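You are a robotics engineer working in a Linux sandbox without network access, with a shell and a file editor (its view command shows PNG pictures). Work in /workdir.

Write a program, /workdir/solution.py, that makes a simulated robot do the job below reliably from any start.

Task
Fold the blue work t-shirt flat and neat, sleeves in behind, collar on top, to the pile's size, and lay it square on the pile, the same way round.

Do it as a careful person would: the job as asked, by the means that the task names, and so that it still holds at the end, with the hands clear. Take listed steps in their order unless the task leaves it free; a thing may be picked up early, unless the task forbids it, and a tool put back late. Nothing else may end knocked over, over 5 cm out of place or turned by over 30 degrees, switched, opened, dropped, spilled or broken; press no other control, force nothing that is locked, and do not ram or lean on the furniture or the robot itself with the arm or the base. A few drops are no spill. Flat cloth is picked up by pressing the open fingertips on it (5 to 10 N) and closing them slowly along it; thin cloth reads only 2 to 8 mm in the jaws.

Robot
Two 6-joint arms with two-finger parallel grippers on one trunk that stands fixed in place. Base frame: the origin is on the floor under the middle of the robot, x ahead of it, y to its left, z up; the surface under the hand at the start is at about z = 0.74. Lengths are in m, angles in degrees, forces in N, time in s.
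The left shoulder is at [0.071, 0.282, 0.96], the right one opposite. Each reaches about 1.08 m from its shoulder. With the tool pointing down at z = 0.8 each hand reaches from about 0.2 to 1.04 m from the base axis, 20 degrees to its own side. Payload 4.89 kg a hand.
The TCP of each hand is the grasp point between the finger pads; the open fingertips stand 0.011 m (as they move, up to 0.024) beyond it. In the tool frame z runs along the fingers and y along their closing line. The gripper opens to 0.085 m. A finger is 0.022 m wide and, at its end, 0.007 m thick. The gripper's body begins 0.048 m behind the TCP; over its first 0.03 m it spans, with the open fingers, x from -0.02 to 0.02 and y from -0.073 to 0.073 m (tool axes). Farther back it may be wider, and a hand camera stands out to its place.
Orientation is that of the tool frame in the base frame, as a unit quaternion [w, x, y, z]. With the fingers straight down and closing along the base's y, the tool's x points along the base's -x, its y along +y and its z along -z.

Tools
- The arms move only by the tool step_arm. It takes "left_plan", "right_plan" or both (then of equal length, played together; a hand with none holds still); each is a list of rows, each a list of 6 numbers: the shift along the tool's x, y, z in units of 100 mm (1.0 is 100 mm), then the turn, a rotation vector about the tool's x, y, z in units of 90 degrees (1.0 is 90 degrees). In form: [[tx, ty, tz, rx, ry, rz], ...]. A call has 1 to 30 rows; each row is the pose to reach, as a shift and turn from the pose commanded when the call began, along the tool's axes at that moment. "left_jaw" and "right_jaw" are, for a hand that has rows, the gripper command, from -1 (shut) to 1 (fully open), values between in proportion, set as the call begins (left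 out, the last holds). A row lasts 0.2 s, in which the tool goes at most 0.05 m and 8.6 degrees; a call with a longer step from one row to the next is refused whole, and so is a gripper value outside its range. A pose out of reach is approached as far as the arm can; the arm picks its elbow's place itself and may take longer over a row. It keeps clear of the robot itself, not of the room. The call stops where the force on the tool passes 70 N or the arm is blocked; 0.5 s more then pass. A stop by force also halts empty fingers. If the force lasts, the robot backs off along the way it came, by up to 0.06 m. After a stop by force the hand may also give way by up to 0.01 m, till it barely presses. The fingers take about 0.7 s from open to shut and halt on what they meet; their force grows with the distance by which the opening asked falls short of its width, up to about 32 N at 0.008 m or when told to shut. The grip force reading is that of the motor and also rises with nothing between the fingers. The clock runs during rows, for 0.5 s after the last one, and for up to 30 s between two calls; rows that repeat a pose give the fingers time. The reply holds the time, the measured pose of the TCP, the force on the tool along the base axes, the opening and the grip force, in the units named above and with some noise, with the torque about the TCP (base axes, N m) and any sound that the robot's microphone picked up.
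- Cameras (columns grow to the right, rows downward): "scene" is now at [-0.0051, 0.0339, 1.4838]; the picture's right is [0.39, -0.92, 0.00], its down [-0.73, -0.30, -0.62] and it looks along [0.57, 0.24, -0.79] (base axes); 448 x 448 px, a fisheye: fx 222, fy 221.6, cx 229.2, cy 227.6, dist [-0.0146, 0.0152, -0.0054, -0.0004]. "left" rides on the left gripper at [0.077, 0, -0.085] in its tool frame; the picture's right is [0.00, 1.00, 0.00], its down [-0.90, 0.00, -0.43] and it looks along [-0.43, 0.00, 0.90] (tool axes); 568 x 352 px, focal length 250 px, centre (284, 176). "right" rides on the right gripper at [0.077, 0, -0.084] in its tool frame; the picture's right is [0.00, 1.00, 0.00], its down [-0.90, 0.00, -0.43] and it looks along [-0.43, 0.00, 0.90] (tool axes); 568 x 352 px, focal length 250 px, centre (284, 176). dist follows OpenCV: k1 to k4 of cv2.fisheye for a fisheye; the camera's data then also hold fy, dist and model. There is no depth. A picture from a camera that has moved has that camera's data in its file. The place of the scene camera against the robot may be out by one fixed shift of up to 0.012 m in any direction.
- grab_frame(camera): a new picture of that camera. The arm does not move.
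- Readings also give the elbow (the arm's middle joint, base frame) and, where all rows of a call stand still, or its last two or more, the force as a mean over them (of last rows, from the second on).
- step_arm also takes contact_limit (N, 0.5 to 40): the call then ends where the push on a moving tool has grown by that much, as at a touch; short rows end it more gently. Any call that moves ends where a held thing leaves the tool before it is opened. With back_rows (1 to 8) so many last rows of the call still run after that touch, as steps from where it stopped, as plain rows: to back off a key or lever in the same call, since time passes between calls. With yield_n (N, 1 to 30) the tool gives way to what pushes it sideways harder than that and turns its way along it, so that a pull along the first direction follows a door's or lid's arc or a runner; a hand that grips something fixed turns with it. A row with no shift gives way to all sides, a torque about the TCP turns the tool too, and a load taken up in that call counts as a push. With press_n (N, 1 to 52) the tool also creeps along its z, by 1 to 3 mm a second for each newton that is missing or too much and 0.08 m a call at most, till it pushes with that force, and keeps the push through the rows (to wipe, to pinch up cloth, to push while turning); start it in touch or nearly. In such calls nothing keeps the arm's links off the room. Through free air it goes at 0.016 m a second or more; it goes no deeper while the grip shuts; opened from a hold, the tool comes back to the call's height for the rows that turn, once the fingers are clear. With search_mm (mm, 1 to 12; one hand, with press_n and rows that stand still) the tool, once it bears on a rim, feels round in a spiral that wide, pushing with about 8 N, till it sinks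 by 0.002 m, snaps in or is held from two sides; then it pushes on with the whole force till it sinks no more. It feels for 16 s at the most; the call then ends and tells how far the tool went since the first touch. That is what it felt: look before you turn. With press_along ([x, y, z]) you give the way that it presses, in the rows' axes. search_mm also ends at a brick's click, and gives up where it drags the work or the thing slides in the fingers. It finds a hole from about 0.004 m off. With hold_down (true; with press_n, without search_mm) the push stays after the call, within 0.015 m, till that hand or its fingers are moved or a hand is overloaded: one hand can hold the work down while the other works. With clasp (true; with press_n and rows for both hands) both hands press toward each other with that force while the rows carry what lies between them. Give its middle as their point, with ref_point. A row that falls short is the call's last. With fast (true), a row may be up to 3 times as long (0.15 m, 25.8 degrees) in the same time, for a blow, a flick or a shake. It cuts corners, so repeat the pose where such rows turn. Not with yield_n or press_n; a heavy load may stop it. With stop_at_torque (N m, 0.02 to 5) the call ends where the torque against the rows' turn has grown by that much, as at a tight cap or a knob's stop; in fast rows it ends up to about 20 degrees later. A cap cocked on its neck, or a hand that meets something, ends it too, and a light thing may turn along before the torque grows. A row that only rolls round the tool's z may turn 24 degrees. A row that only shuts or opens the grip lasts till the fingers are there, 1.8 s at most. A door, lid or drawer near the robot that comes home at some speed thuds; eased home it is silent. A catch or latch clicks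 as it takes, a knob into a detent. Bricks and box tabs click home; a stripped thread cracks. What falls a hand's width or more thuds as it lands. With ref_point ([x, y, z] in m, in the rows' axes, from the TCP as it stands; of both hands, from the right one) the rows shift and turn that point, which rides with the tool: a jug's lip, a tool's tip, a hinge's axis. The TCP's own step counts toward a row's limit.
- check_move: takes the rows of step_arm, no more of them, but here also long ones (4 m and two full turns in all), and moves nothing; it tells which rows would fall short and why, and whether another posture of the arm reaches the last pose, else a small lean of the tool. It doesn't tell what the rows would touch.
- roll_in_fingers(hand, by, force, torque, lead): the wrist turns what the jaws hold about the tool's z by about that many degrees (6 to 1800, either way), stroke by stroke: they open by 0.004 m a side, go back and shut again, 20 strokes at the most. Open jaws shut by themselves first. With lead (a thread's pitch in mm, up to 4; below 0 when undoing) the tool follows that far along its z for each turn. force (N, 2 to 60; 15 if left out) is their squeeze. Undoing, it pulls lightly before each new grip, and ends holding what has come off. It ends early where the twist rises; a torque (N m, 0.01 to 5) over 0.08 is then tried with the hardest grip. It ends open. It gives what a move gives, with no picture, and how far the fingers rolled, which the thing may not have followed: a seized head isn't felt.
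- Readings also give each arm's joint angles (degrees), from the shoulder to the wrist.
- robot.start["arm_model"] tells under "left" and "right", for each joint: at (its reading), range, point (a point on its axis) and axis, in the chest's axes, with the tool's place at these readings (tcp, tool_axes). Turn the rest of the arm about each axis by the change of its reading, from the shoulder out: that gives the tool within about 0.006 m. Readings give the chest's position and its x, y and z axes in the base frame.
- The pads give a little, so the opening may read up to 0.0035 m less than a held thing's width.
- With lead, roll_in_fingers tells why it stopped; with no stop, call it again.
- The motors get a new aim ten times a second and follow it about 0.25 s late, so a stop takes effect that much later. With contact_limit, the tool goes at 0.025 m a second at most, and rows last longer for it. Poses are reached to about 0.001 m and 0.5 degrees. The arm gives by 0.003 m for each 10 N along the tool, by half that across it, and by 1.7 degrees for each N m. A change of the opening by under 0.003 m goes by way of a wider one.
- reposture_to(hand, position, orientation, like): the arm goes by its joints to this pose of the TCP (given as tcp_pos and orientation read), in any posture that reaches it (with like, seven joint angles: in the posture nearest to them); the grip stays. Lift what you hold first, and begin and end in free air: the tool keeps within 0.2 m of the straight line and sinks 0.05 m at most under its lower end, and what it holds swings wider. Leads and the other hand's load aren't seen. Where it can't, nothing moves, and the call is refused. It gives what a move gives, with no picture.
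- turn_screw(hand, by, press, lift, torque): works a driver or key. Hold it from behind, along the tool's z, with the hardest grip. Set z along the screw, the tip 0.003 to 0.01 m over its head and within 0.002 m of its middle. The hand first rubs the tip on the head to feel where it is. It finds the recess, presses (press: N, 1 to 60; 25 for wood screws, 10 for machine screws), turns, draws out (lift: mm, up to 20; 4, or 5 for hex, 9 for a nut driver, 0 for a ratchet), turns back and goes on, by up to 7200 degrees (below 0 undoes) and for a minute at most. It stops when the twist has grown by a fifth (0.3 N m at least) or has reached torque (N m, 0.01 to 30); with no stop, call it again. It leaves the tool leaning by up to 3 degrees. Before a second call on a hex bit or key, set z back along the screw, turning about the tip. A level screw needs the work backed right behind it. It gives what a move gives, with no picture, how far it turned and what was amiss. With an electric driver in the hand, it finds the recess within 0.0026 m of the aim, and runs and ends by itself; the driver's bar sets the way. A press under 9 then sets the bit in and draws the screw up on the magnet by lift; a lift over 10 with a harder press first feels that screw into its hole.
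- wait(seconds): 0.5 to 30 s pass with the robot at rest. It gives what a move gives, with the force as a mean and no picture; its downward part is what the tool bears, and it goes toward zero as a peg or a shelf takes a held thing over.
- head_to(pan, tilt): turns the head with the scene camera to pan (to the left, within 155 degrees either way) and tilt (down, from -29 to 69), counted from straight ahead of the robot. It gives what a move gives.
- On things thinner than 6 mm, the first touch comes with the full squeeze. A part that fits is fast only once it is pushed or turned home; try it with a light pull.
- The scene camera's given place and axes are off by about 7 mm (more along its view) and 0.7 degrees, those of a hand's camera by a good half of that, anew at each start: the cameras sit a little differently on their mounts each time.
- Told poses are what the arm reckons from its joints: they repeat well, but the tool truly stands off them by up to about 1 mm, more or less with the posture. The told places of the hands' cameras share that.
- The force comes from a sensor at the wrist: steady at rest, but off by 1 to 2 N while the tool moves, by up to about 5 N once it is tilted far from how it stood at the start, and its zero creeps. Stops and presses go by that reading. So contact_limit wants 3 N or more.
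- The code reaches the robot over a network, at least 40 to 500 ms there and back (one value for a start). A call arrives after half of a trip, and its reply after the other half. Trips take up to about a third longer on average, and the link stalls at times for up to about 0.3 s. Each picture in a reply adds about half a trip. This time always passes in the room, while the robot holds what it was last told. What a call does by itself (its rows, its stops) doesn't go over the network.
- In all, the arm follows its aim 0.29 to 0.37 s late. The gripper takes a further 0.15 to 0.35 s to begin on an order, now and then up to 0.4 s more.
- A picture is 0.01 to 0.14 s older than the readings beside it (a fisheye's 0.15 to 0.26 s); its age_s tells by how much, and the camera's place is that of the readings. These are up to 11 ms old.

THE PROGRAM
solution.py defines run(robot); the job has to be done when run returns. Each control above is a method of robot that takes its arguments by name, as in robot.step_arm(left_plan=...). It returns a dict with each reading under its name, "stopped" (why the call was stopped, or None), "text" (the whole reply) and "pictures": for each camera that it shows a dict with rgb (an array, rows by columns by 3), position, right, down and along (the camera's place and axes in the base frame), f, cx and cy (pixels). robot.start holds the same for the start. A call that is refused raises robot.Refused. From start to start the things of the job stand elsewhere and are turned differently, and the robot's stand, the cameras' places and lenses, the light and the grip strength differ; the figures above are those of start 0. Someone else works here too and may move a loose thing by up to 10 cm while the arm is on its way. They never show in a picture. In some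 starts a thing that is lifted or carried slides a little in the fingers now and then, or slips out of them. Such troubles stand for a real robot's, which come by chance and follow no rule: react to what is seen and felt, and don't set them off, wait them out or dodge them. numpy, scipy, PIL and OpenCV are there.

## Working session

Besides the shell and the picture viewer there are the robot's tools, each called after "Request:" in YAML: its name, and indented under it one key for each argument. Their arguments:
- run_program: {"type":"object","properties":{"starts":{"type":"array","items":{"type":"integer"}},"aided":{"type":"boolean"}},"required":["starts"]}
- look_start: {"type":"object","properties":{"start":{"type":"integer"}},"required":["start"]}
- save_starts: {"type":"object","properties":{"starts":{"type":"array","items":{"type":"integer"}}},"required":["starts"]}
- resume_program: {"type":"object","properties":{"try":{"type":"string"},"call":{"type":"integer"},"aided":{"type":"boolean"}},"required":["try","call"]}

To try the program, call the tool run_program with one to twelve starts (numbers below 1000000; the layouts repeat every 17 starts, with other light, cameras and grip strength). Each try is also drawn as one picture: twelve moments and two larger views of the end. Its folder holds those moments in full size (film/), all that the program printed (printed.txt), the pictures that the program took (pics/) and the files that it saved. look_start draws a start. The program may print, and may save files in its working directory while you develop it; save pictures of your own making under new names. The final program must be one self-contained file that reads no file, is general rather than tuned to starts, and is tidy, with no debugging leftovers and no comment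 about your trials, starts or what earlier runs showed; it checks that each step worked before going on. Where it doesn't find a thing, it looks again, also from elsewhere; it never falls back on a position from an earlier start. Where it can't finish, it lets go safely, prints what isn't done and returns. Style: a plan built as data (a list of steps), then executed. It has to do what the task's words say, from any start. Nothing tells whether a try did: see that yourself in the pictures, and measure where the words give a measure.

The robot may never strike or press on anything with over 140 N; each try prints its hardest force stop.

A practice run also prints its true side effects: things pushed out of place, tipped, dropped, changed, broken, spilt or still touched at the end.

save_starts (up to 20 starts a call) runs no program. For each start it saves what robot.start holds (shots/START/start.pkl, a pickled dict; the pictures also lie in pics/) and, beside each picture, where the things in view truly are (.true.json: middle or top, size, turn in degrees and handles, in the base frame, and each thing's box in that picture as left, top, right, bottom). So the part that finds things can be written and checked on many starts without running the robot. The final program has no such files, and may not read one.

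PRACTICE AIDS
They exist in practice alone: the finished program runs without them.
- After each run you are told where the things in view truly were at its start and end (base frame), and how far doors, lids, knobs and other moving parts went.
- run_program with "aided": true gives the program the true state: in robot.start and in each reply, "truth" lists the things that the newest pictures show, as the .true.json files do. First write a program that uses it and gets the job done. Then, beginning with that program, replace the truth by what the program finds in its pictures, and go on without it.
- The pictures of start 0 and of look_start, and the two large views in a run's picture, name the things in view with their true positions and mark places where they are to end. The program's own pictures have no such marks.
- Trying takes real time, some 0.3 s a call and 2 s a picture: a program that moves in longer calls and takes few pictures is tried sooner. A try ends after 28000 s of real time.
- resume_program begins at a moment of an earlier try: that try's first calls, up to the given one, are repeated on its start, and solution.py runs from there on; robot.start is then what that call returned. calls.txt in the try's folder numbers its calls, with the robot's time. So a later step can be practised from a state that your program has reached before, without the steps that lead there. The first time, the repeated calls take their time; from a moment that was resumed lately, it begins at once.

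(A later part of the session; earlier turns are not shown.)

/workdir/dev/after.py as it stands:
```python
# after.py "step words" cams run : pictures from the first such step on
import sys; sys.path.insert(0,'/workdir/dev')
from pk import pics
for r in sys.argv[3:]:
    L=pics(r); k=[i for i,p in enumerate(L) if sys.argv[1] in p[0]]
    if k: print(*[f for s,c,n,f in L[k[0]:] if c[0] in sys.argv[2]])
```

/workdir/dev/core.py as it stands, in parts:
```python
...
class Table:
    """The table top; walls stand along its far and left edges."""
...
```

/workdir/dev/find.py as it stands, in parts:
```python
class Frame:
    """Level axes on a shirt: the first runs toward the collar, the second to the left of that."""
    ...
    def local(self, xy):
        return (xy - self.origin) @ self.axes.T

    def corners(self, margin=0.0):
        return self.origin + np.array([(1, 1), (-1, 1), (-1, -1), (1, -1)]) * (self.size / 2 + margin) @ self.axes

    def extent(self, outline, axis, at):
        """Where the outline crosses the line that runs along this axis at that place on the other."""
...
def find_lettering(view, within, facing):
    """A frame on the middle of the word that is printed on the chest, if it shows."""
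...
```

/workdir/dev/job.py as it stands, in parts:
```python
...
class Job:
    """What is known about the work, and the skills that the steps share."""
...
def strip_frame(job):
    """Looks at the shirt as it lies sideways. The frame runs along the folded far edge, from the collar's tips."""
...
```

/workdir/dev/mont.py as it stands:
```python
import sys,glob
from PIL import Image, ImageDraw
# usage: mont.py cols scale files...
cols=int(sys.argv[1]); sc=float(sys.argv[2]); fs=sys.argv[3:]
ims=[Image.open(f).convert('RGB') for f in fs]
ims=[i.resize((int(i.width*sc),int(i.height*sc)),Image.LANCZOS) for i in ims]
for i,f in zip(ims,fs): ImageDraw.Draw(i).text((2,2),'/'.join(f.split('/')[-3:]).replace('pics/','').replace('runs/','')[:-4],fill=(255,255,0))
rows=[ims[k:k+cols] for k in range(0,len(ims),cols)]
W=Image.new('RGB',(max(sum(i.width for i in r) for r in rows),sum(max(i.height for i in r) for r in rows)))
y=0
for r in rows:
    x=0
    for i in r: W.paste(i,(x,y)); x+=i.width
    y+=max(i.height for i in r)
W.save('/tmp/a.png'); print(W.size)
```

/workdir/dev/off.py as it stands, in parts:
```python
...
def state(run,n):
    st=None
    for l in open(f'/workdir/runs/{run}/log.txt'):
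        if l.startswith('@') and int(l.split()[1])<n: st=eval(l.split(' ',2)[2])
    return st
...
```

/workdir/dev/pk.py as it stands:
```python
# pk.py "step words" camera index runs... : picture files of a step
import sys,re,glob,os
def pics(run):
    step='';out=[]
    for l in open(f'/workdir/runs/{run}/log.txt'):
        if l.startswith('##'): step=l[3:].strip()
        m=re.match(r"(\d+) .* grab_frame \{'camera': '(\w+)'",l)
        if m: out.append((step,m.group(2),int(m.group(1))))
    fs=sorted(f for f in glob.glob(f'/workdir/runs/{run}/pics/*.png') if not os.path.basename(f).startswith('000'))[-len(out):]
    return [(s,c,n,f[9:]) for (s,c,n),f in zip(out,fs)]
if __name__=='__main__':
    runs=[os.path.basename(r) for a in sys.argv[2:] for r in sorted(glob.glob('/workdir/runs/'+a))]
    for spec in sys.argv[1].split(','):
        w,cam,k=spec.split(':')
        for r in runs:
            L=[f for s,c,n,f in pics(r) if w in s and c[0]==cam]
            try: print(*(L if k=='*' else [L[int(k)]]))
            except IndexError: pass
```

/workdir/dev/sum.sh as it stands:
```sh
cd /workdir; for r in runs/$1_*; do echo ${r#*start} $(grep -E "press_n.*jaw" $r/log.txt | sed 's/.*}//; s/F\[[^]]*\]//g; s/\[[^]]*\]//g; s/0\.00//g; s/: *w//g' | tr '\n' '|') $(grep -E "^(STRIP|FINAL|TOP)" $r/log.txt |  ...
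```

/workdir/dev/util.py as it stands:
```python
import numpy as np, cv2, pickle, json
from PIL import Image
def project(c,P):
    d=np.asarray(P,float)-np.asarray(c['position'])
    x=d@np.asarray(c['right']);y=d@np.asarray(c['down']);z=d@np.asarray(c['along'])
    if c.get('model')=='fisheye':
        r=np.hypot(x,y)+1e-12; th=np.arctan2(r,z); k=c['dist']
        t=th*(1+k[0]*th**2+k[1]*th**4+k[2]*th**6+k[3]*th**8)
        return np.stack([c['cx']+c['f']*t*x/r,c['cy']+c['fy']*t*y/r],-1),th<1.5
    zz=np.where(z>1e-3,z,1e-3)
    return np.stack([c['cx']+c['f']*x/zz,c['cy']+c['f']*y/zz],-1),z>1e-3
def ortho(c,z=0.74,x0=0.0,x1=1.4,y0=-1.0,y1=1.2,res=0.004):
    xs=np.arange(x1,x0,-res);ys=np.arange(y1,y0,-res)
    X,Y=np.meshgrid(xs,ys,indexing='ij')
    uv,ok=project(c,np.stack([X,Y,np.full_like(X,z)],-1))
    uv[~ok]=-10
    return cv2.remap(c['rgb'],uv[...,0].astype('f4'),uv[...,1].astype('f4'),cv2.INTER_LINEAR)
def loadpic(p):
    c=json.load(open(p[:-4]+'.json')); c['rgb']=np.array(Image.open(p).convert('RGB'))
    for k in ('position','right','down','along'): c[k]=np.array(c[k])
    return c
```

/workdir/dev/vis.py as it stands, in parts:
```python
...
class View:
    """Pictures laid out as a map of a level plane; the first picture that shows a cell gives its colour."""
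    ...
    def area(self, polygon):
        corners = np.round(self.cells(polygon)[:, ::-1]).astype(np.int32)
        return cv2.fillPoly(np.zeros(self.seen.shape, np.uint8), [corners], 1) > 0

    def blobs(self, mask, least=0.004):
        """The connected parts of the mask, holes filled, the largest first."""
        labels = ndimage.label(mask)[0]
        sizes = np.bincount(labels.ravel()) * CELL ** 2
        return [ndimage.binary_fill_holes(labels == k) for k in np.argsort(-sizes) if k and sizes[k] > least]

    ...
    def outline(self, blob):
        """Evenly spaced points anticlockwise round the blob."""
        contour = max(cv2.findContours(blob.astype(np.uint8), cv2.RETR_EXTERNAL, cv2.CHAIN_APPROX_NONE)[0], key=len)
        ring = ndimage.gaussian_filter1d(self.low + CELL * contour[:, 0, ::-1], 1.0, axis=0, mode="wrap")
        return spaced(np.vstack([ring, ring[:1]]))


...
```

View /tmp/a.png

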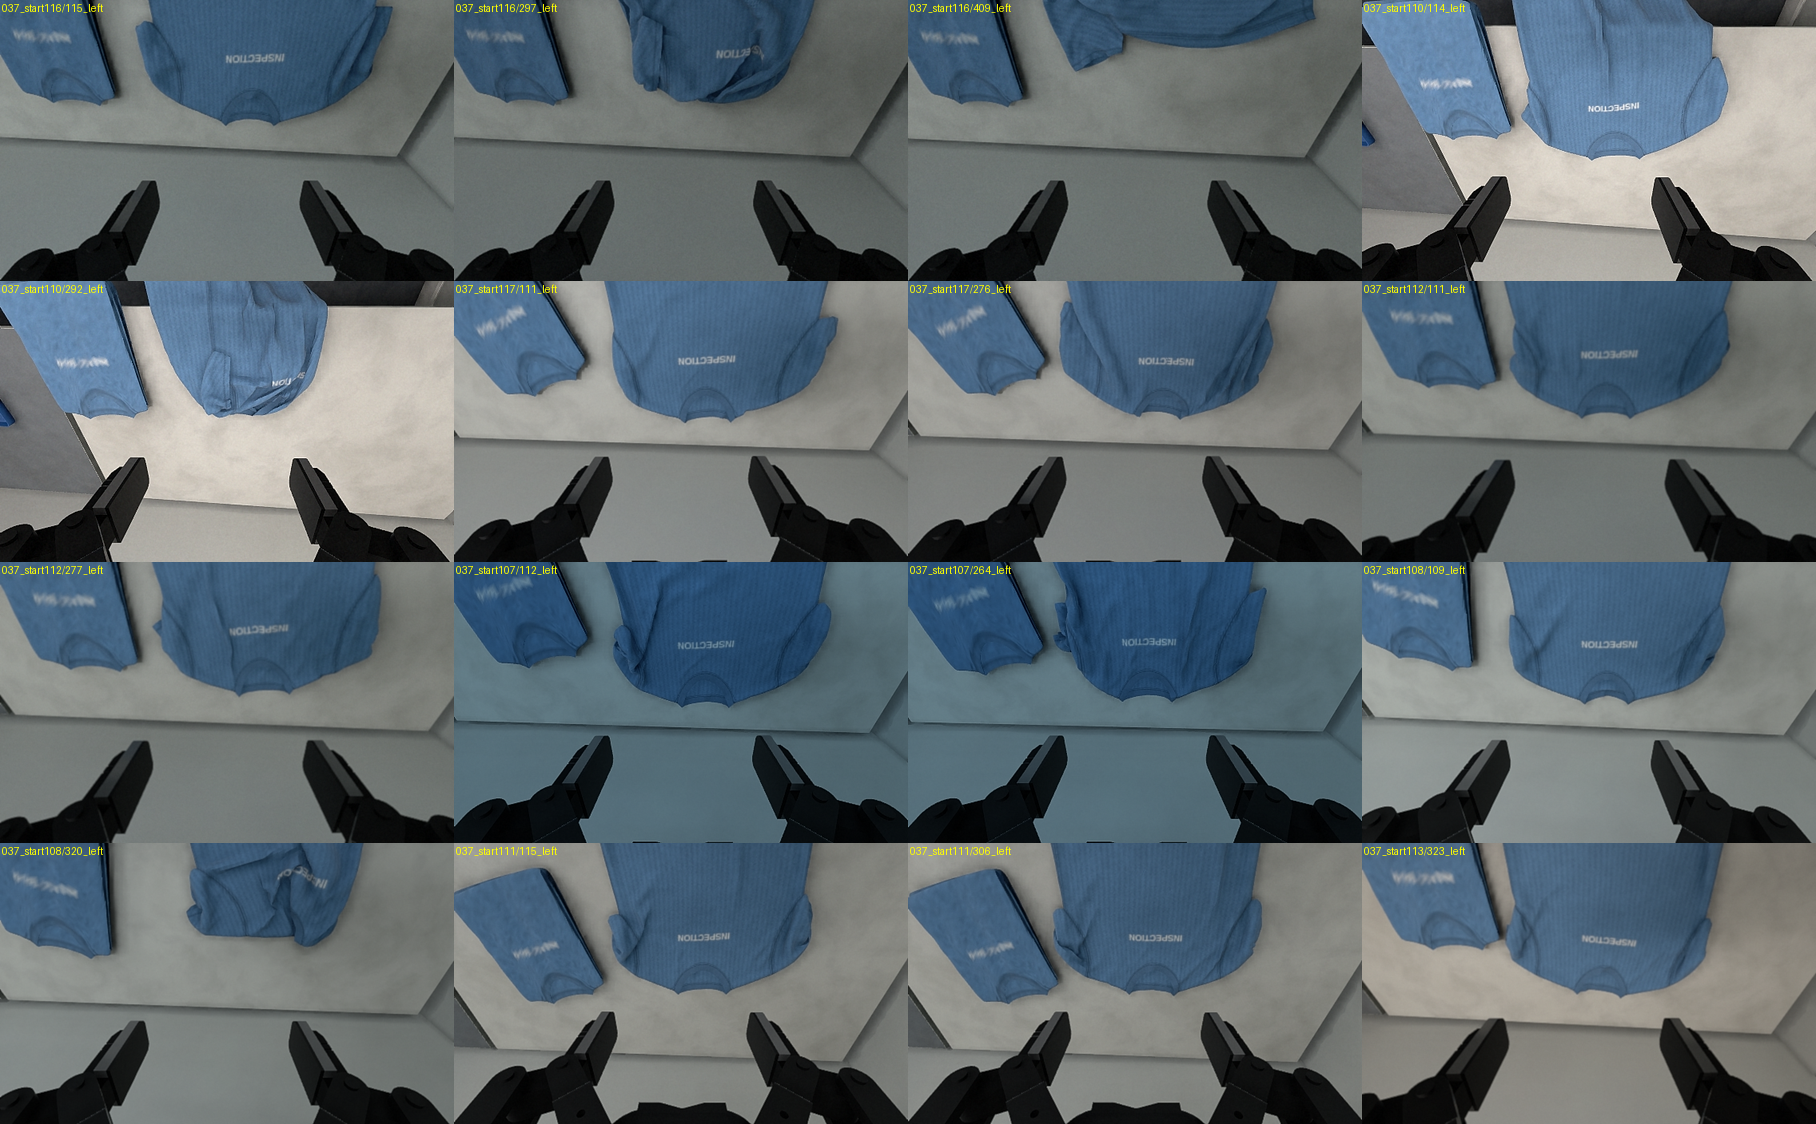

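```bash
cd /workdir; rm -f /tmp/a.png; python3 dev/insp.py "035_*"; sh dev/sum.sh 035 | sed 's/|.*| TOP/ /' ; cat dev/off.py; cat dev/tru.py
```

```text
035_start234 [-0.18  -0.143] [0.179 0.161] [0.359 0.304] print [ 0.008 -0.   ] [0.019 0.137] -1 crease 5 7.0
035_start234 [-0.179 -0.147] [0.188 0.15 ] [0.367 0.298] print [0.012 0.001] [0.018 0.14 ] 0 crease 0 6.6
035_start235 [-0.179 -0.137] [0.198 0.161] [0.377 0.298] print [0.018 0.007] [0.02  0.136] -3 crease 119 9.6
035_start236 [-0.18  -0.134] [0.185 0.166] [0.365 0.3  ] print [ 0.006 -0.002] [0.019 0.135] -2 crease 146 8.8
035_start236 [-0.18  -0.145] [0.181 0.158] [0.361 0.302] print [0.029 0.046] [0.02  0.136] 2 crease 228 9.0
035_start237 [-0.179 -0.146] [0.193 0.143] [0.372 0.289] print [ 0.026 -0.012] [0.023 0.137] 4 crease 0 6.6
035_start238 [-0.185 -0.141] [0.18  0.144] [0.365 0.285] print [ 0.013 -0.005] [0.019 0.127] 2 crease 51 8.3
035_start239 [-0.184 -0.143] [0.186 0.146] [0.37  0.289] print [ 0.022 -0.006] [0.018 0.135] 0 crease 0 6.9
035_start240 [-0.183 -0.14 ] [0.189 0.152] [0.372 0.292] print [ 0.011 -0.004] [0.017 0.134] 0 crease 0 6.6
035_start241 [-0.187 -0.15 ] [0.179 0.146] [0.366 0.295] print [ 0.011 -0.011] [0.021 0.138] 3 crease 130 8.1
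035_start242 [-0.182 -0.138] [0.185 0.142] [0.367 0.28 ] print [ 0.019 -0.01 ] [0.018 0.137] -2 crease 50 7.1
035_start245 [-0.182 -0.147] [0.194 0.146] [0.376 0.294] print [ 0.015 -0.018] [0.019 0.137] 2 crease 5 7.1
035_start246 [-0.186 -0.136] [0.173 0.151] [0.359 0.287] print [ 0.007 -0.016] [0.021 0.135] 3 crease 7 7.0
035_start250 [-0.184 -0.135] [0.178 0.143] [0.362 0.278] print [ 0.01  -0.001] [0.019 0.14 ] 0 crease 27 7.7
234 l44   .780 STRIP .247 .272 FINAL 0.97 1.02 0.26 0.1 STRIP .262 .280 FINAL 0.77 0.57 0.4 0.0
235 l36   .779 STRIP .261 .275 FINAL 0.74 1.0 0.64 0.46 STRIP .219 .262
236 l49   0.78 STRIP .258 .275 FINAL 0.89 1.28 0.15 0.54 STRIP .255 .266 FINAL 0.96 0.92 2.21 0.81
237 l44   0.78 STRIP .260 .280 FINAL 0.48 0.55 0.98 0.0
238 l48   .780 STRIP .257 .275 FINAL 0.41 0.31 0.43 0.21
239 l41   .780 STRIP .262 .277 FINAL 0.48 0.38 0.82 0.0
240 l42   .780 STRIP .260 .276 FINAL 0.67 0.69 0.34 0.0
241 l47   .780 STRIP .265 .275 FINAL 0.62 0.48 0.32 0.39
242 l35   .780 STRIP .257 .276 FINAL 0.24 0.23 0.62 0.18
245 l31   .780 STRIP .257 .287 FINAL 0.68 0.59 0.54 0.0
246 l44   .780 STRIP .267 .284 FINAL 0.69 0.51 0.47 0.06
250 l44   .780 STRIP .257 .272 FINAL 0.14 0.21 0.31 0.17
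# offline helpers: rebuild a job's view from a logged picture
import sys,re,glob,os; sys.path.insert(0,'/workdir'); sys.path.insert(0,'/workdir/dev')
import numpy as np, cv2
from PIL import Image
from util import loadpic
from pk import pics
import solution as S
from solution import *
def state(run,n):
    st=None
    for l in open(f'/workdir/runs/{run}/log.txt'):
        if l.startswith('@') and int(l.split()[1])<n: st=eval(l.split(' ',2)[2])
    return st
def jobs(words,cam,k,pat,z=0.745):
    for r in sorted(sum([glob.glob('/workdir/runs/'+p) for p in pat.split()],[])):
        r=os.path.basename(r)
        L=[(n,f) for s,c,n,f in pics(r) if words in s and c[0]==cam]
        for n,f in (L if k=='*' else L[k:k+1 or None]):
            st=state(r,n)
            j=Job.__new__(Job); T,P=st[1],st[2]; j.table=Table(*T); j.pile=Frame(P[:2],P[2],np.array(P[3:5]))
            j.cam=c=loadpic('/workdir/'+f)
            if len(st)>4 and cam!='s': c['position']=c['position']+st[4]['left' if cam=='l' else 'right']@np.array([c['right'],c['down'],c['along']])
            j.view=View([j.cam],(T[0]-0.06,T[2]),(T[1]+0.03,T[3]+0.03),z); j.name=f[5:-4].replace('pics/','')
            yield j
def show(ims,cols,scale=1):
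    h=max(i.shape[0] for i in ims); w=max(i.shape[1] for i in ims); out=[]
    for i in ims:
        i=np.asarray(i,float)
        if i.ndim==2: i=np.dstack([i]*3)
        o=np.zeros((h,w,3),np.uint8); o[:i.shape[0],:i.shape[1]]=np.clip(i[::-1,::-1]*230,0,255); out.append(o)
    while len(out)%cols: out.append(0*out[0])
    o=np.vstack([np.hstack(out[k:k+cols]) for k in range(0,len(out),cols)])
    Image.fromarray(cv2.resize(o,None,fx=scale,fy=scale,interpolation=cv2.INTER_AREA if scale<1 else cv2.INTER_CUBIC)).save('/tmp/a.png')
# truth of the landed shirt in the pile's frame (aided runs)
import sys; sys.path.insert(0,'/workdir/dev')
from off import *
for r in sorted(sum([glob.glob('/workdir/runs/'+p) for p in sys.argv[1].split()],[])):
    log=open(r+'/log.txt').read().split('\n'); r=os.path.basename(r)
    for k,l in enumerate(log):
        if l.startswith('FINAL'):
            n=int(log[k-1].split()[0]); P=state(r,n)[2]; F=Frame(P[:2],P[2]); F=Frame(F.at(.006,.004),P[2])
            own,neck,op,top,co=eval(log[k-1][log[k-1].index('([['):])
            C=F.local(np.array(co)[:,:2])*1000
            print(r[9:],'top',round(top-.78,3),'open',op,'neck',(F.local(neck[:2])*1000).round(),'corners',C.round().astype(int).tolist(),'own',(F.local(np.array(own)[:,:2])*1000).round().astype(int).tolist())
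```

View /tmp/a.png

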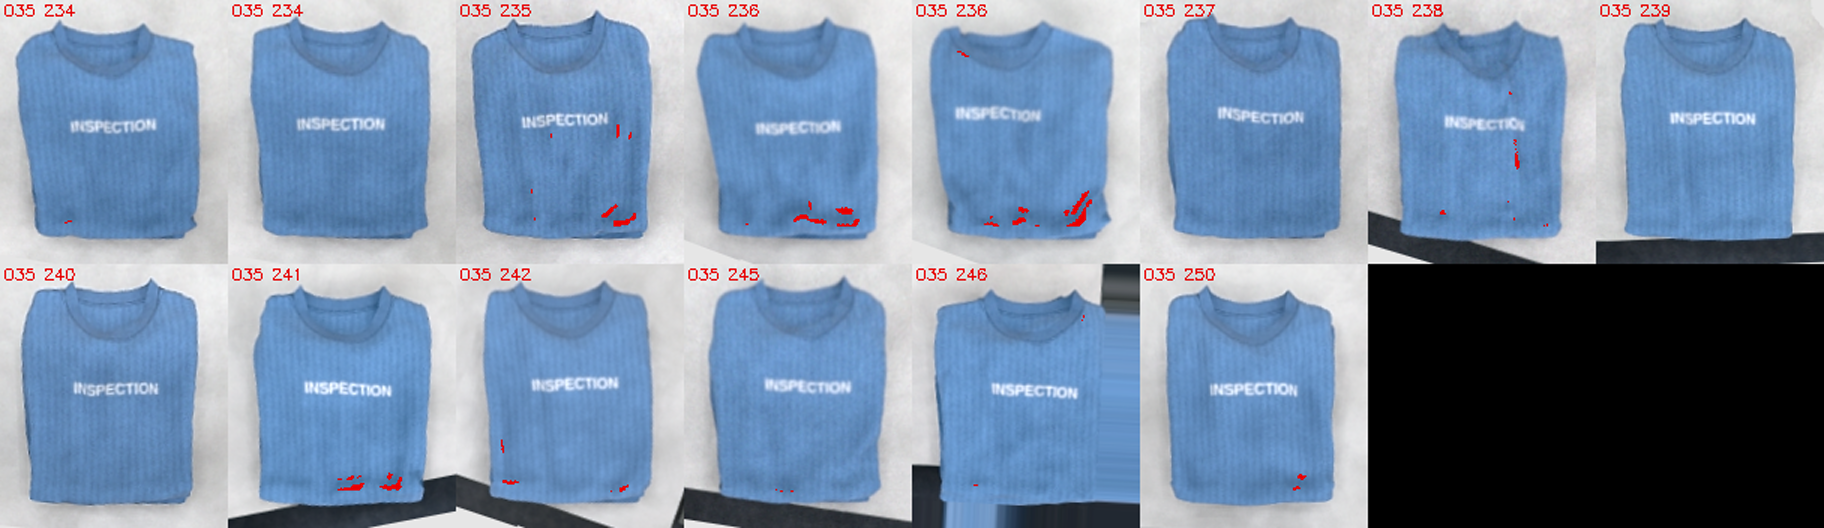

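```bash
cd /workdir; python3 dev/tru.py "037_*"; rm -f /tmp/a.png; python3 dev/mont.py 6 0.55 $(python3 dev/after.py "check the folded" slr 037_start110)
```

```text
107 top 0.058 open 0.3 neck [157. -10.] corners [[147, -149], [172, 69], [-164, 147], [-184, -132]] own [[41, 104], [48, -17], [90, 31], [80, 110]]
110 top 0.038 open 0.31 neck [167.  -9.] corners [[136, -151], [147, 133], [-174, 116], [-176, -143]] own [[105, 44], [100, -101], [59, -34], [101, 57]]
111 top 0.042 open 0.29 neck [164.  15.] corners [[153, -132], [135, 146], [-178, 121], [-164, -135]] own [[129, 84], [140, -54], [64, 14], [57, -37]]
112 top 0.039 open 0.29 neck [173.   1.] corners [[157, 125], [-180, 125], [-169, -137], [152, -141]] own [[111, 92], [120, -52], [65, 4], [84, 26]]
112 top 0.05 open 0.3 neck [179.  -5.] corners [[149, 123], [-171, 129], [-177, -136], [153, -134]] own [[81, 170], [119, -60], [58, 21], [75, 77]]
113 top 0.042 open 0.3 neck [178.  24.] corners [[169, -133], [158, 150], [-167, 130], [-163, -132]] own [[120, 92], [102, -40], [81, -3], [81, 44]]
116 top 0.038 open 0.3 neck [175.  -4.] corners [[157, 136], [-168, 133], [-177, -135], [150, -153]] own [[124, 89], [123, -69], [72, -5], [86, -10]]
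117 top 0.043 open 0.29 neck [168.   4.] corners [[148, -140], [145, 144], [-173, 128], [-177, -130]] own [[107, 99], [130, -86], [52, -18], [68, 27]]
117 top 0.033 open 0.29 neck [167.   5.] corners [[146, -141], [154, 147], [-173, 132], [-169, -136]] own [[127, 70], [146, -77], [72, -20], [87, 29]]
(1806, 931)
```

View /tmp/a.png

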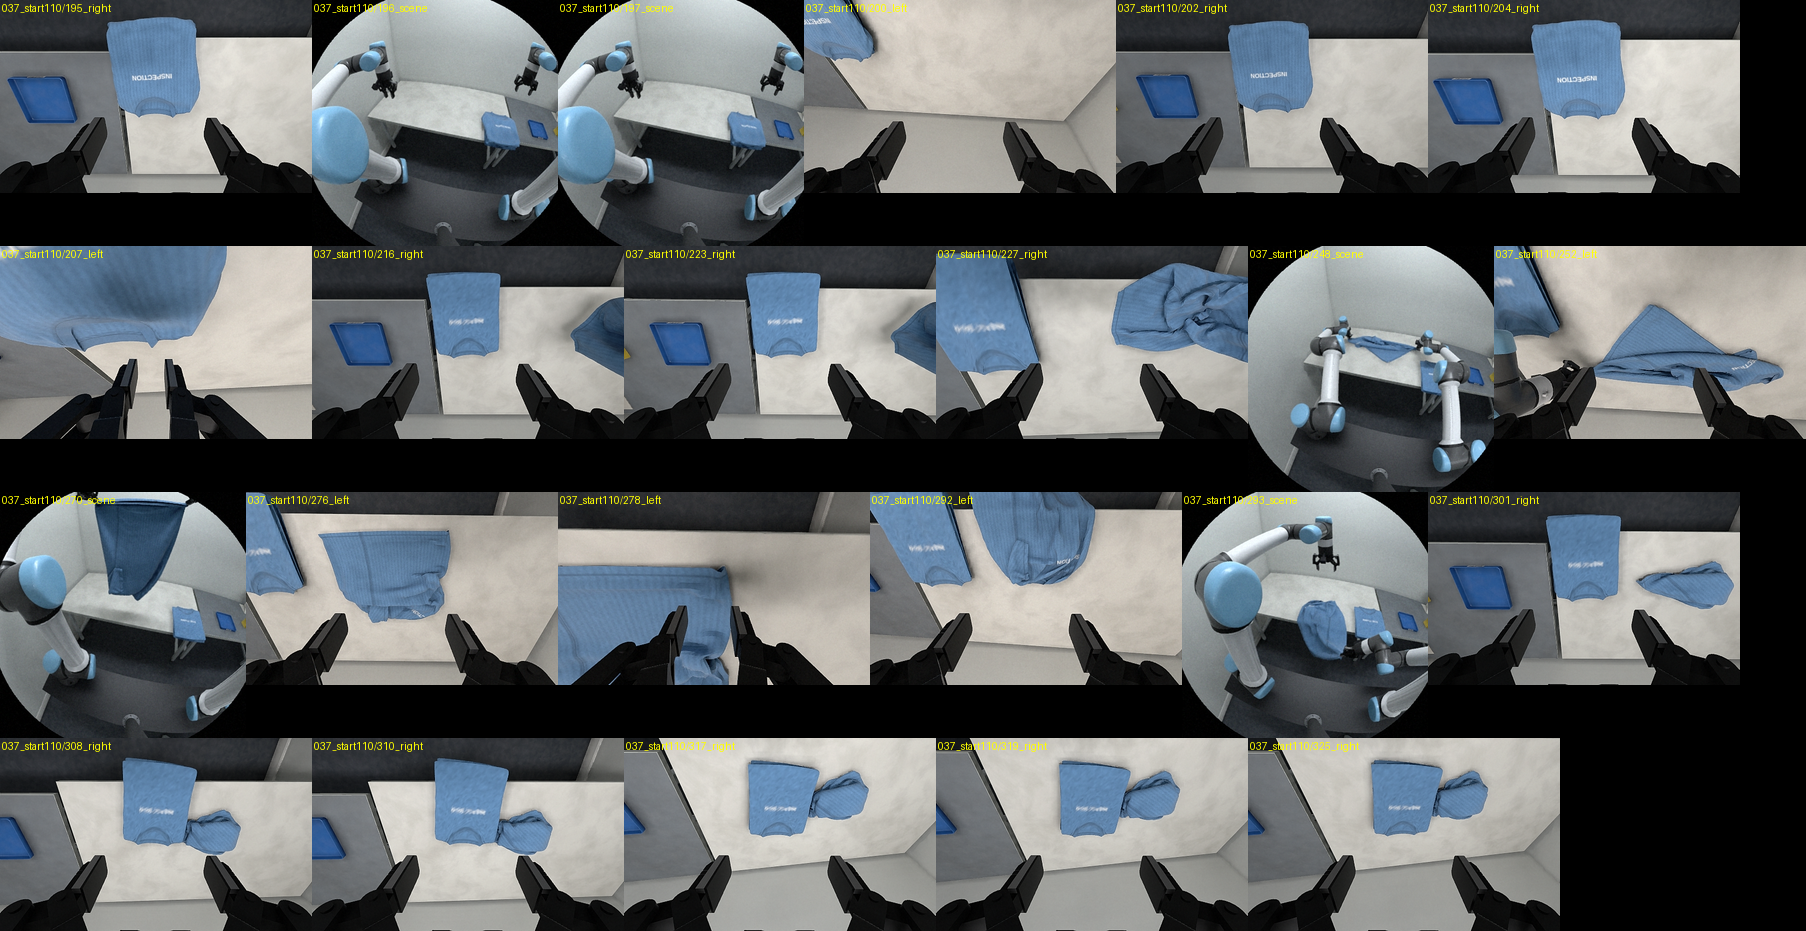

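```bash
cd /workdir; cat > dev/flare.py <<'E'
import sys; sys.path.insert(0,'/workdir/dev')
from off import *
rows=[]
for r in sorted(sum([glob.glob('/workdir/runs/'+p) for p in sys.argv[1].split()],[])):
    r=os.path.basename(r); P=pics(r); last=None; prev=None
    for s,c,n,f in P:
        if 'pinch the cross' in s and c=='left' and prev==('pinch the cross fold','right'): last=(n,f)
        if 'check the folded' in s and c=='right' and last:
            out=[]
            for (n_,f_),cam,z in ((last,'left',.748),((n,f),'right',.795)):
                st=state(r,n_); T,Pp=st[1],st[2]; c_=loadpic('/workdir/'+f_)
                c_['position']=c_['position']+st[4][cam]@np.array([c_['right'],c_['down'],c_['along']])
                j=Job.__new__(Job); j.table=Table(*T); j.pile=Frame(Pp[:2],Pp[2],np.array(Pp[3:5])); j.holding=set()
                j.view=v=View([c_],(T[0]-.1,T[2]-.1),(T[1]+.06,T[3]+.06),z)
                if cam=='left':
                    j.look=lambda *a:None; F,o=strip_frame(j); w=find_lettering(v,o,F.angle); m=F.local(w.origin)
                    e=np.array([F.extent(o,1,a)-m[1] for a in (-.08,-.15,-.25,-.36,-.5,-.6)])
                    out+=['far',(-e[:,0]*1e3).round().astype(int)[[0,3]],'near',(e[:,1]*1e3).round().astype(int)]
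                    a=e
                else:
                    o=v.outline(v.blobs(v.cloth&v.area(j.pile.corners(.1)))[0]); w=find_lettering(v,o,j.pile.angle)
                    e=np.array([w.extent(o,1,a) for a in (.11,.05,-.05,-.15)])
                    out+=['R',(-e[:,0]*1e3).round().astype(int),'L',(e[:,1]*1e3).round().astype(int),'W',round(np.ptp(j.pile.local(o)[:,1])*1e3),'pile',round(j.pile.size[1]*1e3)]
            print(r[9:],*out); last=None
        prev=(s,c)
E
python3 dev/flare.py "035_* 037_*"; grep -n -A14 "## push the pile" runs/037_start112/log.txt | cut -c1-170 | head -40; grep PILE runs/037_start112/log.txt
```

```text
234 far [117 128] near [131 134 132 135 137 144] R [137 141 142 131] L [157 155 141 133] W 303 pile 274
234 far [132 133] near [129 128 129 135 140 144] R [146 146 144 140] L [145 148 135 129] W 296 pile 274
235 far [128 125] near [135 137 137 142 145 150] R [143 146 139 128] L [148 149 144 140] W 297 pile 276
236 far [123 121] near [139 136 136 140 144 151] R [130 131 130 124] L [161 157 140 136] W 299 pile 274
236 far [169 168] near [91 90 89 88 91 99] R [184 186 183 186] L [112 113  99  76] W 301 pile 274
237 far [122 121] near [141 139 137 142 148 153] R [124 129 136 141] L [155 156 149 131] W 288 pile 274
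238 far [123 124] near [134 137 136 138 145 150] R [128 132 128 129] L [148 148 138 130] W 284 pile 272
239 far [121 121] near [142 142 143 146 152 152] R [131 137 134 133] L [147 151 142 139] W 288 pile 274
240 far [119 119] near [141 143 142 146 150 157] R [135 136 125 125] L [149 154 149 140] W 291 pile 272
241 far [122 122] near [143 144 142 143 149 149] R [130 134 133 134] L [149 159 145 138] W 294 pile 276
242 far [119 116] near [142 140 139 145 150 155] R [122 124 125 120] L [146 149 144 146] W 278 pile 273
245 far [115 115] near [144 145 142 147 154 169] R [124 127 123 124] L [158 165 155 141] W 292 pile 273
246 far [126 129] near [142 142 143 149 155 158] R [123 128 130 140] L [167 168 158 151] W 298 pile 278
250 far [120 121] near [140 139 135 139 145 147] R [129 134 129 130] L [142 143 139 137] W 277 pile 276
107 far [102 114] near [157 159 156 162 161 167] R [127 117 107  88] L [159 177 188 195] W 302 pile 275
110 far [120 122] near [138 142 140 143 151 157] R [139 141 138 135] L [164 175 157 152] W 319 pile 277
111 far [125 126] near [137 134 133 137 143 147] R [131 134 134 126] L [152 148 141 135] W 288 pile 272
112 far [124 120] near [141 140 139 140 146 148] R [131 132 131 126] L [148 159 151 136] W 293 pile 275
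112 far [116 120] near [141 141 142 142 150 156] R [119 123 120 119] L [167 183 169 152] W 306 pile 275
113 far [136 131] near [131 131 131 134 138 141] R [142 147 141 139] L [143 143 138 134] W 295 pile 275
116 far [128 128] near [142 141 139 142 142 146] R [141 142 137 128] L [152 153 145 135] W 297 pile 276
117 far [120 123] near [137 139 138 142 145 149] R [132 135 130 117] L [165 161 152 147] W 302 pile 272
117 far [135 131] near [126 126 127 134 136 141] R [140 142 141 142] L [150 148 135 127] W 294 pile 272
401:## push the pile back to its place
402-@ 311 ('push the pile back to its place', [0.2375, 0.975, -0.688, 0.702], [0.6035, -0.2957, -2.6793, 0.3586, 0.2753], [], {'left': [-0.0004, 0.0002, 0.0093], 'right':
403-312 [4349r 577.5s] step_arm {'fast': True, 'right_plan': 3, 'right_jaw': 1.0, 'left_plan': 3} l:[0.45, 0.45, 1.14] F[0.0, -0.4, 0.1] w0.0853 r:[0.524, -0.297, 1.24] F
404-313 [4350r 577.5s] grab_frame {'camera': 'right'} taken ([[0.699, -0.126, 0.756], [0.726, -0.357, 0.781], [0.669, -0.274, 0.784], [0.688, -0.219, 0.787]], [0.788, -0.
405-314 [4353r 581.6s] step_arm {'right_plan': 15} r:[0.836, -0.308, 0.77] F[0.5, 0.3, -0.1] w0.0853 
406-315 [4422r 589.4s] step_arm {'contact_limit': 20, 'right_plan': 14} r:[0.678, -0.299, 0.756] F[3.2, 0.9, 1.2] w0.0853 
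407-316 [4426r 590.5s] step_arm {'right_plan': 1} r:[0.718, -0.301, 0.764] F[0.1, 0.4, -0.5] w0.0853 
408-317 [4428r 592.1s] step_arm {'right_plan': 3} r:[0.718, -0.301, 0.89] F[-0.5, 0.8, 0.0] w0.0853 
409-318 [4429r 594.9s] step_arm {'fast': True, 'right_plan': 5, 'right_jaw': 1.0, 'left_plan': 5} l:[0.45, 0.45, 1.14] F[0.3, -0.1, -0.5] w0.0853 r:[0.406, -0.289, 1.24] 
410-319 [4430r 594.9s] grab_frame {'camera': 'right'} taken ([[0.561, -0.12, 0.753], [0.592, -0.349, 0.781], [0.534, -0.267, 0.784], [0.553, -0.212, 0.787]], [0.653, -0.2
411-PILE [ 0.469 -0.289] -2.1793035797753513 0.0011390897
412-320 [4431r 596.6s] step_arm {'fast': True, 'right_plan': 2, 'right_jaw': 1.0, 'left_plan': 2} l:[0.45, 0.45, 1.14] F[0.0, 0.1, 0.5] w0.0853 r:[0.39, -0.288, 1.24] F[0
413-321 [4432r 596.6s] grab_frame {'camera': 'right'} taken ([[0.561, -0.12, 0.753], [0.592, -0.349, 0.781], [0.534, -0.267, 0.784], [0.553, -0.212, 0.787]], [0.653, -0.2
414-322 [4433r 596.6s] grab_frame {'camera': 'scene'} taken ([[0.561, -0.12, 0.753], [0.592, -0.349, 0.781], [0.534, -0.267, 0.784], [0.553, -0.212, 0.787]], [0.653, -0.2
415-## let go and clear the hands
PILE [ 0.486 -0.291] -2.6793035797753513 0.00021186439
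PILE [ 0.603 -0.296] -2.6793035797753513 0.0006132083
PILE [ 0.603 -0.296] -2.6793035797753513 0.0005028438
PILE [ 0.603 -0.304] -2.6793035797753513 0.006249024
PILE [ 0.603 -0.296] -2.6793035797753513 0.0004941811
PILE [ 0.469 -0.289] -2.1793035797753513 0.0011390897
```

```bash
cd /workdir; rm -f /tmp/a.png; python3 dev/mont.py 7 0.47 $(python3 dev/pk.py "from its collar:r:0,pinch the free hem:l:0,shake the shirt out:s:0,pinch the hem at both:l:-2,pinch the shoulder on:l:-1" 037_start117 037_start112 037_start107 037_start111 037_start110 037_start108 037_start116); for r in 108 113 116 111; do echo; echo $r; grep "^##" runs/037_start$r/log.txt | cut -c4-28 | tr '\n' '|'; done
```

```text
(1862, 915)

108
find the table and measur|look at the table's edges|pinch a corner of the shi|let the shirt hang out|bring the pile within rea|spread the shirt by its d|spread the shirt by its s|pinch the hem at both cor|lay the shirt out face up|pinch the shoulder on the|turn the shirt sideways|pinch the hem on the firs|fold the first side in be|pinch the second fold lin|fold the second side in b|let go and clear the hand|see how the shirt lies|pinch a corner of the shi|let the shirt hang out|bring the pile within rea|hand the shirt over by it|spread the shirt by its d|spread the shirt by its s|pinch the hem at both cor|lay the shirt out face up|pinch the shoulder on the|turn the shirt sideways|pinch the hem on the firs|fold the first side in be|pinch the second fold lin|fold the second side in b|pinch the cross fold|let go and clear the hand|push the pile back to its|let go and clear the hand|
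113
find the table and measur|look at the table's edges|pinch a corner of the shi|let the shirt hang out|bring the pile within rea|spread the shirt by its d|spread the shirt by its s|pinch the hem at both cor|lay the shirt out face up|let go and clear the hand|see how the shirt lies|pinch a corner of the shi|let the shirt hang out|bring the pile within rea|hand the shirt over by it|spread the shirt by its d|spread the shirt by its s|let go and clear the hand|see how the shirt lies|pinch a corner of the shi|let the shirt hang out|bring the pile within rea|hand the shirt over by it|spread the shirt by its d|spread the shirt by its s|pinch the hem at both cor|lay the shirt out face up|pinch the shoulder on the|turn the shirt sideways|pinch the hem on the firs|fold the first side in be|pinch the second fold lin|fold the second side in b|pinch the cross fold|fold the shirt onto the p|check the folded shirt|let go and clear the hand|push the pile back to its|let go and clear the hand|
116
find the table and measur|look at the table's edges|pinch a corner of the shi|let the shirt hang out|bring the pile within rea|spread the shirt by its d|spread the shirt by its s|pinch the hem at both cor|lay the shirt out face up|pinch the shoulder on the|turn the shirt sideways|pinch the hem on the firs|fold the first side in be|pinch the second fold lin|fold the second side in b|pinch the cross fold|fold the shirt onto the p|check the folded shirt|let go and clear the hand|see how the shirt lies|pinch the shoulder by the|let the shirt hang out|bring the pile within rea|spread the shirt from its|spread the shirt from its|pinch the free hem corner|shake the shirt out by it|lay the hem open|pinch the hem at both cor|lay the shirt out face up|pinch the shoulder on the|let go and clear the hand|see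 how the shirt lies|pinch a corner of the shi|let the shirt hang out|bring the pile within rea|hand the shirt over by it|spread the shirt by its d|spread the shirt by its s|pinch the hem at both cor|lay the shirt out face up|pinch the shoulder on the|let go and clear the hand|push the pile back to its|let go and clear the hand|
111
find the table and measur|look at the table's edges|pinch a corner of the shi|let the shirt hang out|bring the pile within rea|spread the shirt by its d|spread the shirt by its s|pinch the hem at both cor|lay the shirt out face up|pinch the shoulder on the|turn the shirt sideways|pinch the hem on the firs|fold the first side in be|pinch the second fold lin|fold the second side in b|pinch the cross fold|fold the shirt onto the p|let go and clear the hand|see how the shirt lies|pinch a corner of the shi|let the shirt hang out|bring the pile within rea|hand the shirt over by it|spread the shirt by its d|spread the shirt by its s|pinch the hem at both cor|lay the shirt out face up|pinch the shoulder on the|turn the shirt sideways|pinch the hem on the firs|fold the first side in be|pinch the second fold lin|fold the second side in b|pinch the cross fold|fold the shirt onto the p|check the folded shirt|let go and clear the hand|push the pile back to its|let go and clear the hand|
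```

View /tmp/a.png

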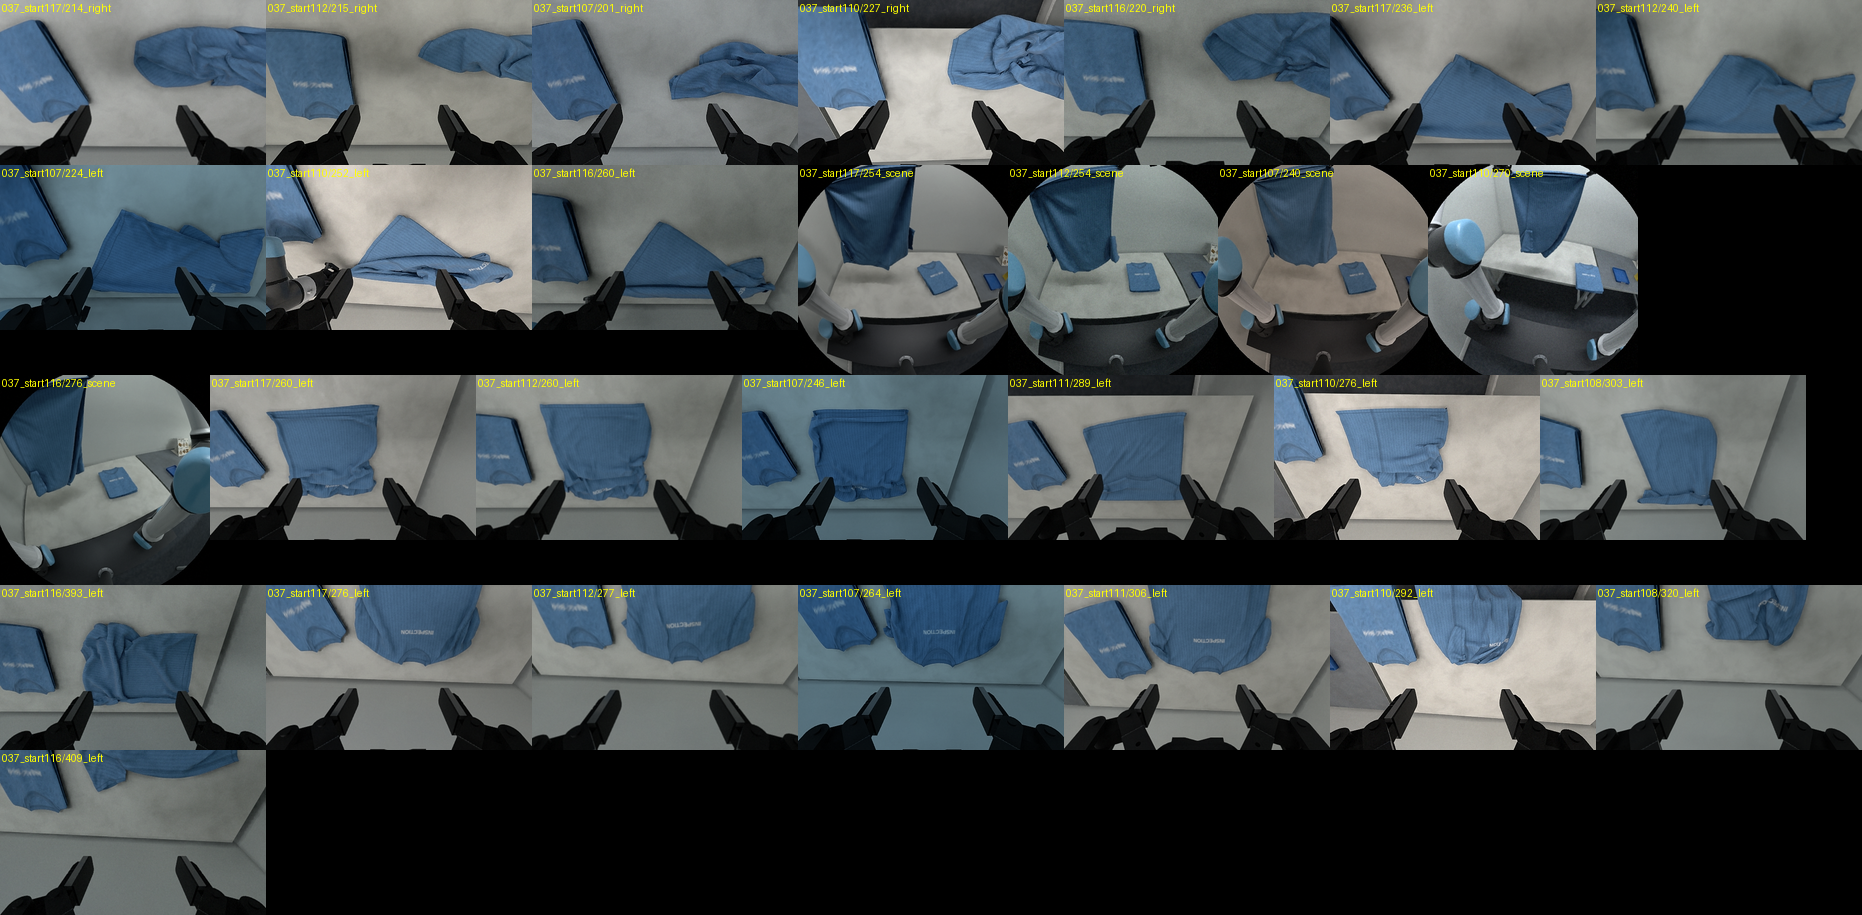

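```bash
cd /workdir; python3 - <<'E'
import re,glob,numpy as np
for r in sorted(glob.glob('runs/03[257]_*')):
    step='';out=[];last=None
    for l in open(r+'/log.txt'):
        if l.startswith('##'):
            if last: out.append(f"{step[17:26] if 'spread' in step else step[:5]}:{last}")
            step=l[3:].strip(); last=None
            if 'see how' in step: out.append('|')
            if 'check the folded' in step: out.append('LANDED')
        elif any(w in step for w in('from its collar','shake the shirt','diagonal','by its sleeves','hand the')):
            m=re.search(r"l:(\[.*?\]) F(\[.*?\]) w([\d.]+) r:(\[.*?\]) F(\[.*?\]) w([\d.]+)",l)
            if m:
                a,fa,wa,b,fb,wb=map(eval,m.groups())
                if wa<.02 and wb<.02 and a[2]<.81 and abs(a[2]-b[2])<.01 and abs(a[0]-b[0])<.01: last=(last or '')+' %.3f'%np.hypot(a[0]-b[0],a[1]-b[1])
                if 'shake' in step and wa<.02 and wb<.02: last='%.3f'%np.hypot(a[0]-b[0],a[1]-b[1])
    if '|' in out: print(r[5:],*out[out.index('|'):])
E
cat dev/neck.py; python3 dev/neck.py "035_* 037_*"
```

```text
032_start100 | by its di: 0.597 0.593 0.751 by its sl: 0.662 LANDED | from its : 0.734 shake:0.450 LANDED
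032_start101 | from its : 0.704 shake:0.378 | by its di: 0.751 by its sl: 0.624 0.530
032_start86 | from its : 0.461 |
032_start88 | from its : 0.739 shake:0.483 |
032_start90 | from its : 0.727 shake:0.399 LANDED | from its : 0.738 shake:0.466 LANDED
032_start92 | from its : 0.733 shake:0.456 LANDED
032_start94 | from its : 0.457 | by its di: 0.729 0.742 by its sl: 0.681
032_start95 | from its : 0.740 shake:0.460 LANDED
032_start98 | by its di: 0.747 by its sl: 0.687 LANDED
032_start99 | from its : 0.720 shake:0.469 LANDED
035_start234 | from its : 0.733 shake:0.462 LANDED
035_start235 | from its : 0.742 shake:0.470 | by its di: 0.752 by its sl: 0.689 0.454
035_start236 | from its : 0.739 shake:0.482 LANDED | from its : 0.739 shake:0.275
037_start107 | from its : 0.737 shake:0.398 LANDED
037_start108 | hand : 0.532 by its di: 0.656 0.744 by its sl: 0.675 0.464
037_start110 | from its : 0.735 shake:0.450
037_start111 | hand : 0.466 by its di: 0.745 by its sl: 0.683 LANDED
037_start112 | from its : 0.737 shake:0.436 LANDED
037_start113 | hand : 0.697 by its di: 0.745 by its sl: 0.627 | hand : 0.685 by its di: 0.742 by its sl: 0.683 LANDED
037_start116 | from its : 0.737 shake:0.478 | hand : 0.681 by its di: 0.747 by its sl: 0.586
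037_start117 | from its : 0.741 shake:0.472 LANDED
import sys; sys.path.insert(0,'/workdir/dev')
from off import *
ims=[]
for j in jobs("shoulder on the first","l","*",sys.argv[1],0.745):
    if j.cam['position'][2]<1.1: continue
    j.holding=set(HANDS); v=j.view; o=j.shirt(); L=printed(v)&v.area(o)
    if L.sum()<40: continue
    c=v.xy[L].mean(0); pat=neck_pattern(.18); n,m=match(o,pat,0,c+[PRINT_DEPTH,0])
    g=np.stack(np.meshgrid(np.arange(-.36,.04,.002),np.arange(-.34,.34,.002),indexing='ij'),-1); xy=n.origin+g
    im=np.dstack([v.sample(v.rgb[...,k],xy) for k in range(3)])
    q=np.round((pat@n.axes-g[0,0])/.002).astype(int)[::3]; im[q[:,0],q[:,1]]=[1,0,0]
    s=np.round((np.array([n.extent(o,0,-.118)[1]-.02,-.118])@n.axes-g[0,0])/.002).astype(int); im[s[0]-2:s[0]+3,s[1]-2:s[1]+3]=[1,1,0]
    im=np.ascontiguousarray(im[::-1,::-1]); cv2.putText(im,j.name[:3]+' '+j.name[9:12]+' %.4f'%m+' '+str((n.local(c)*1000).round()),(2,12),0,.42,(1,0,0)); ims.append(im[::-1,::-1])
show(ims,5,1)
```

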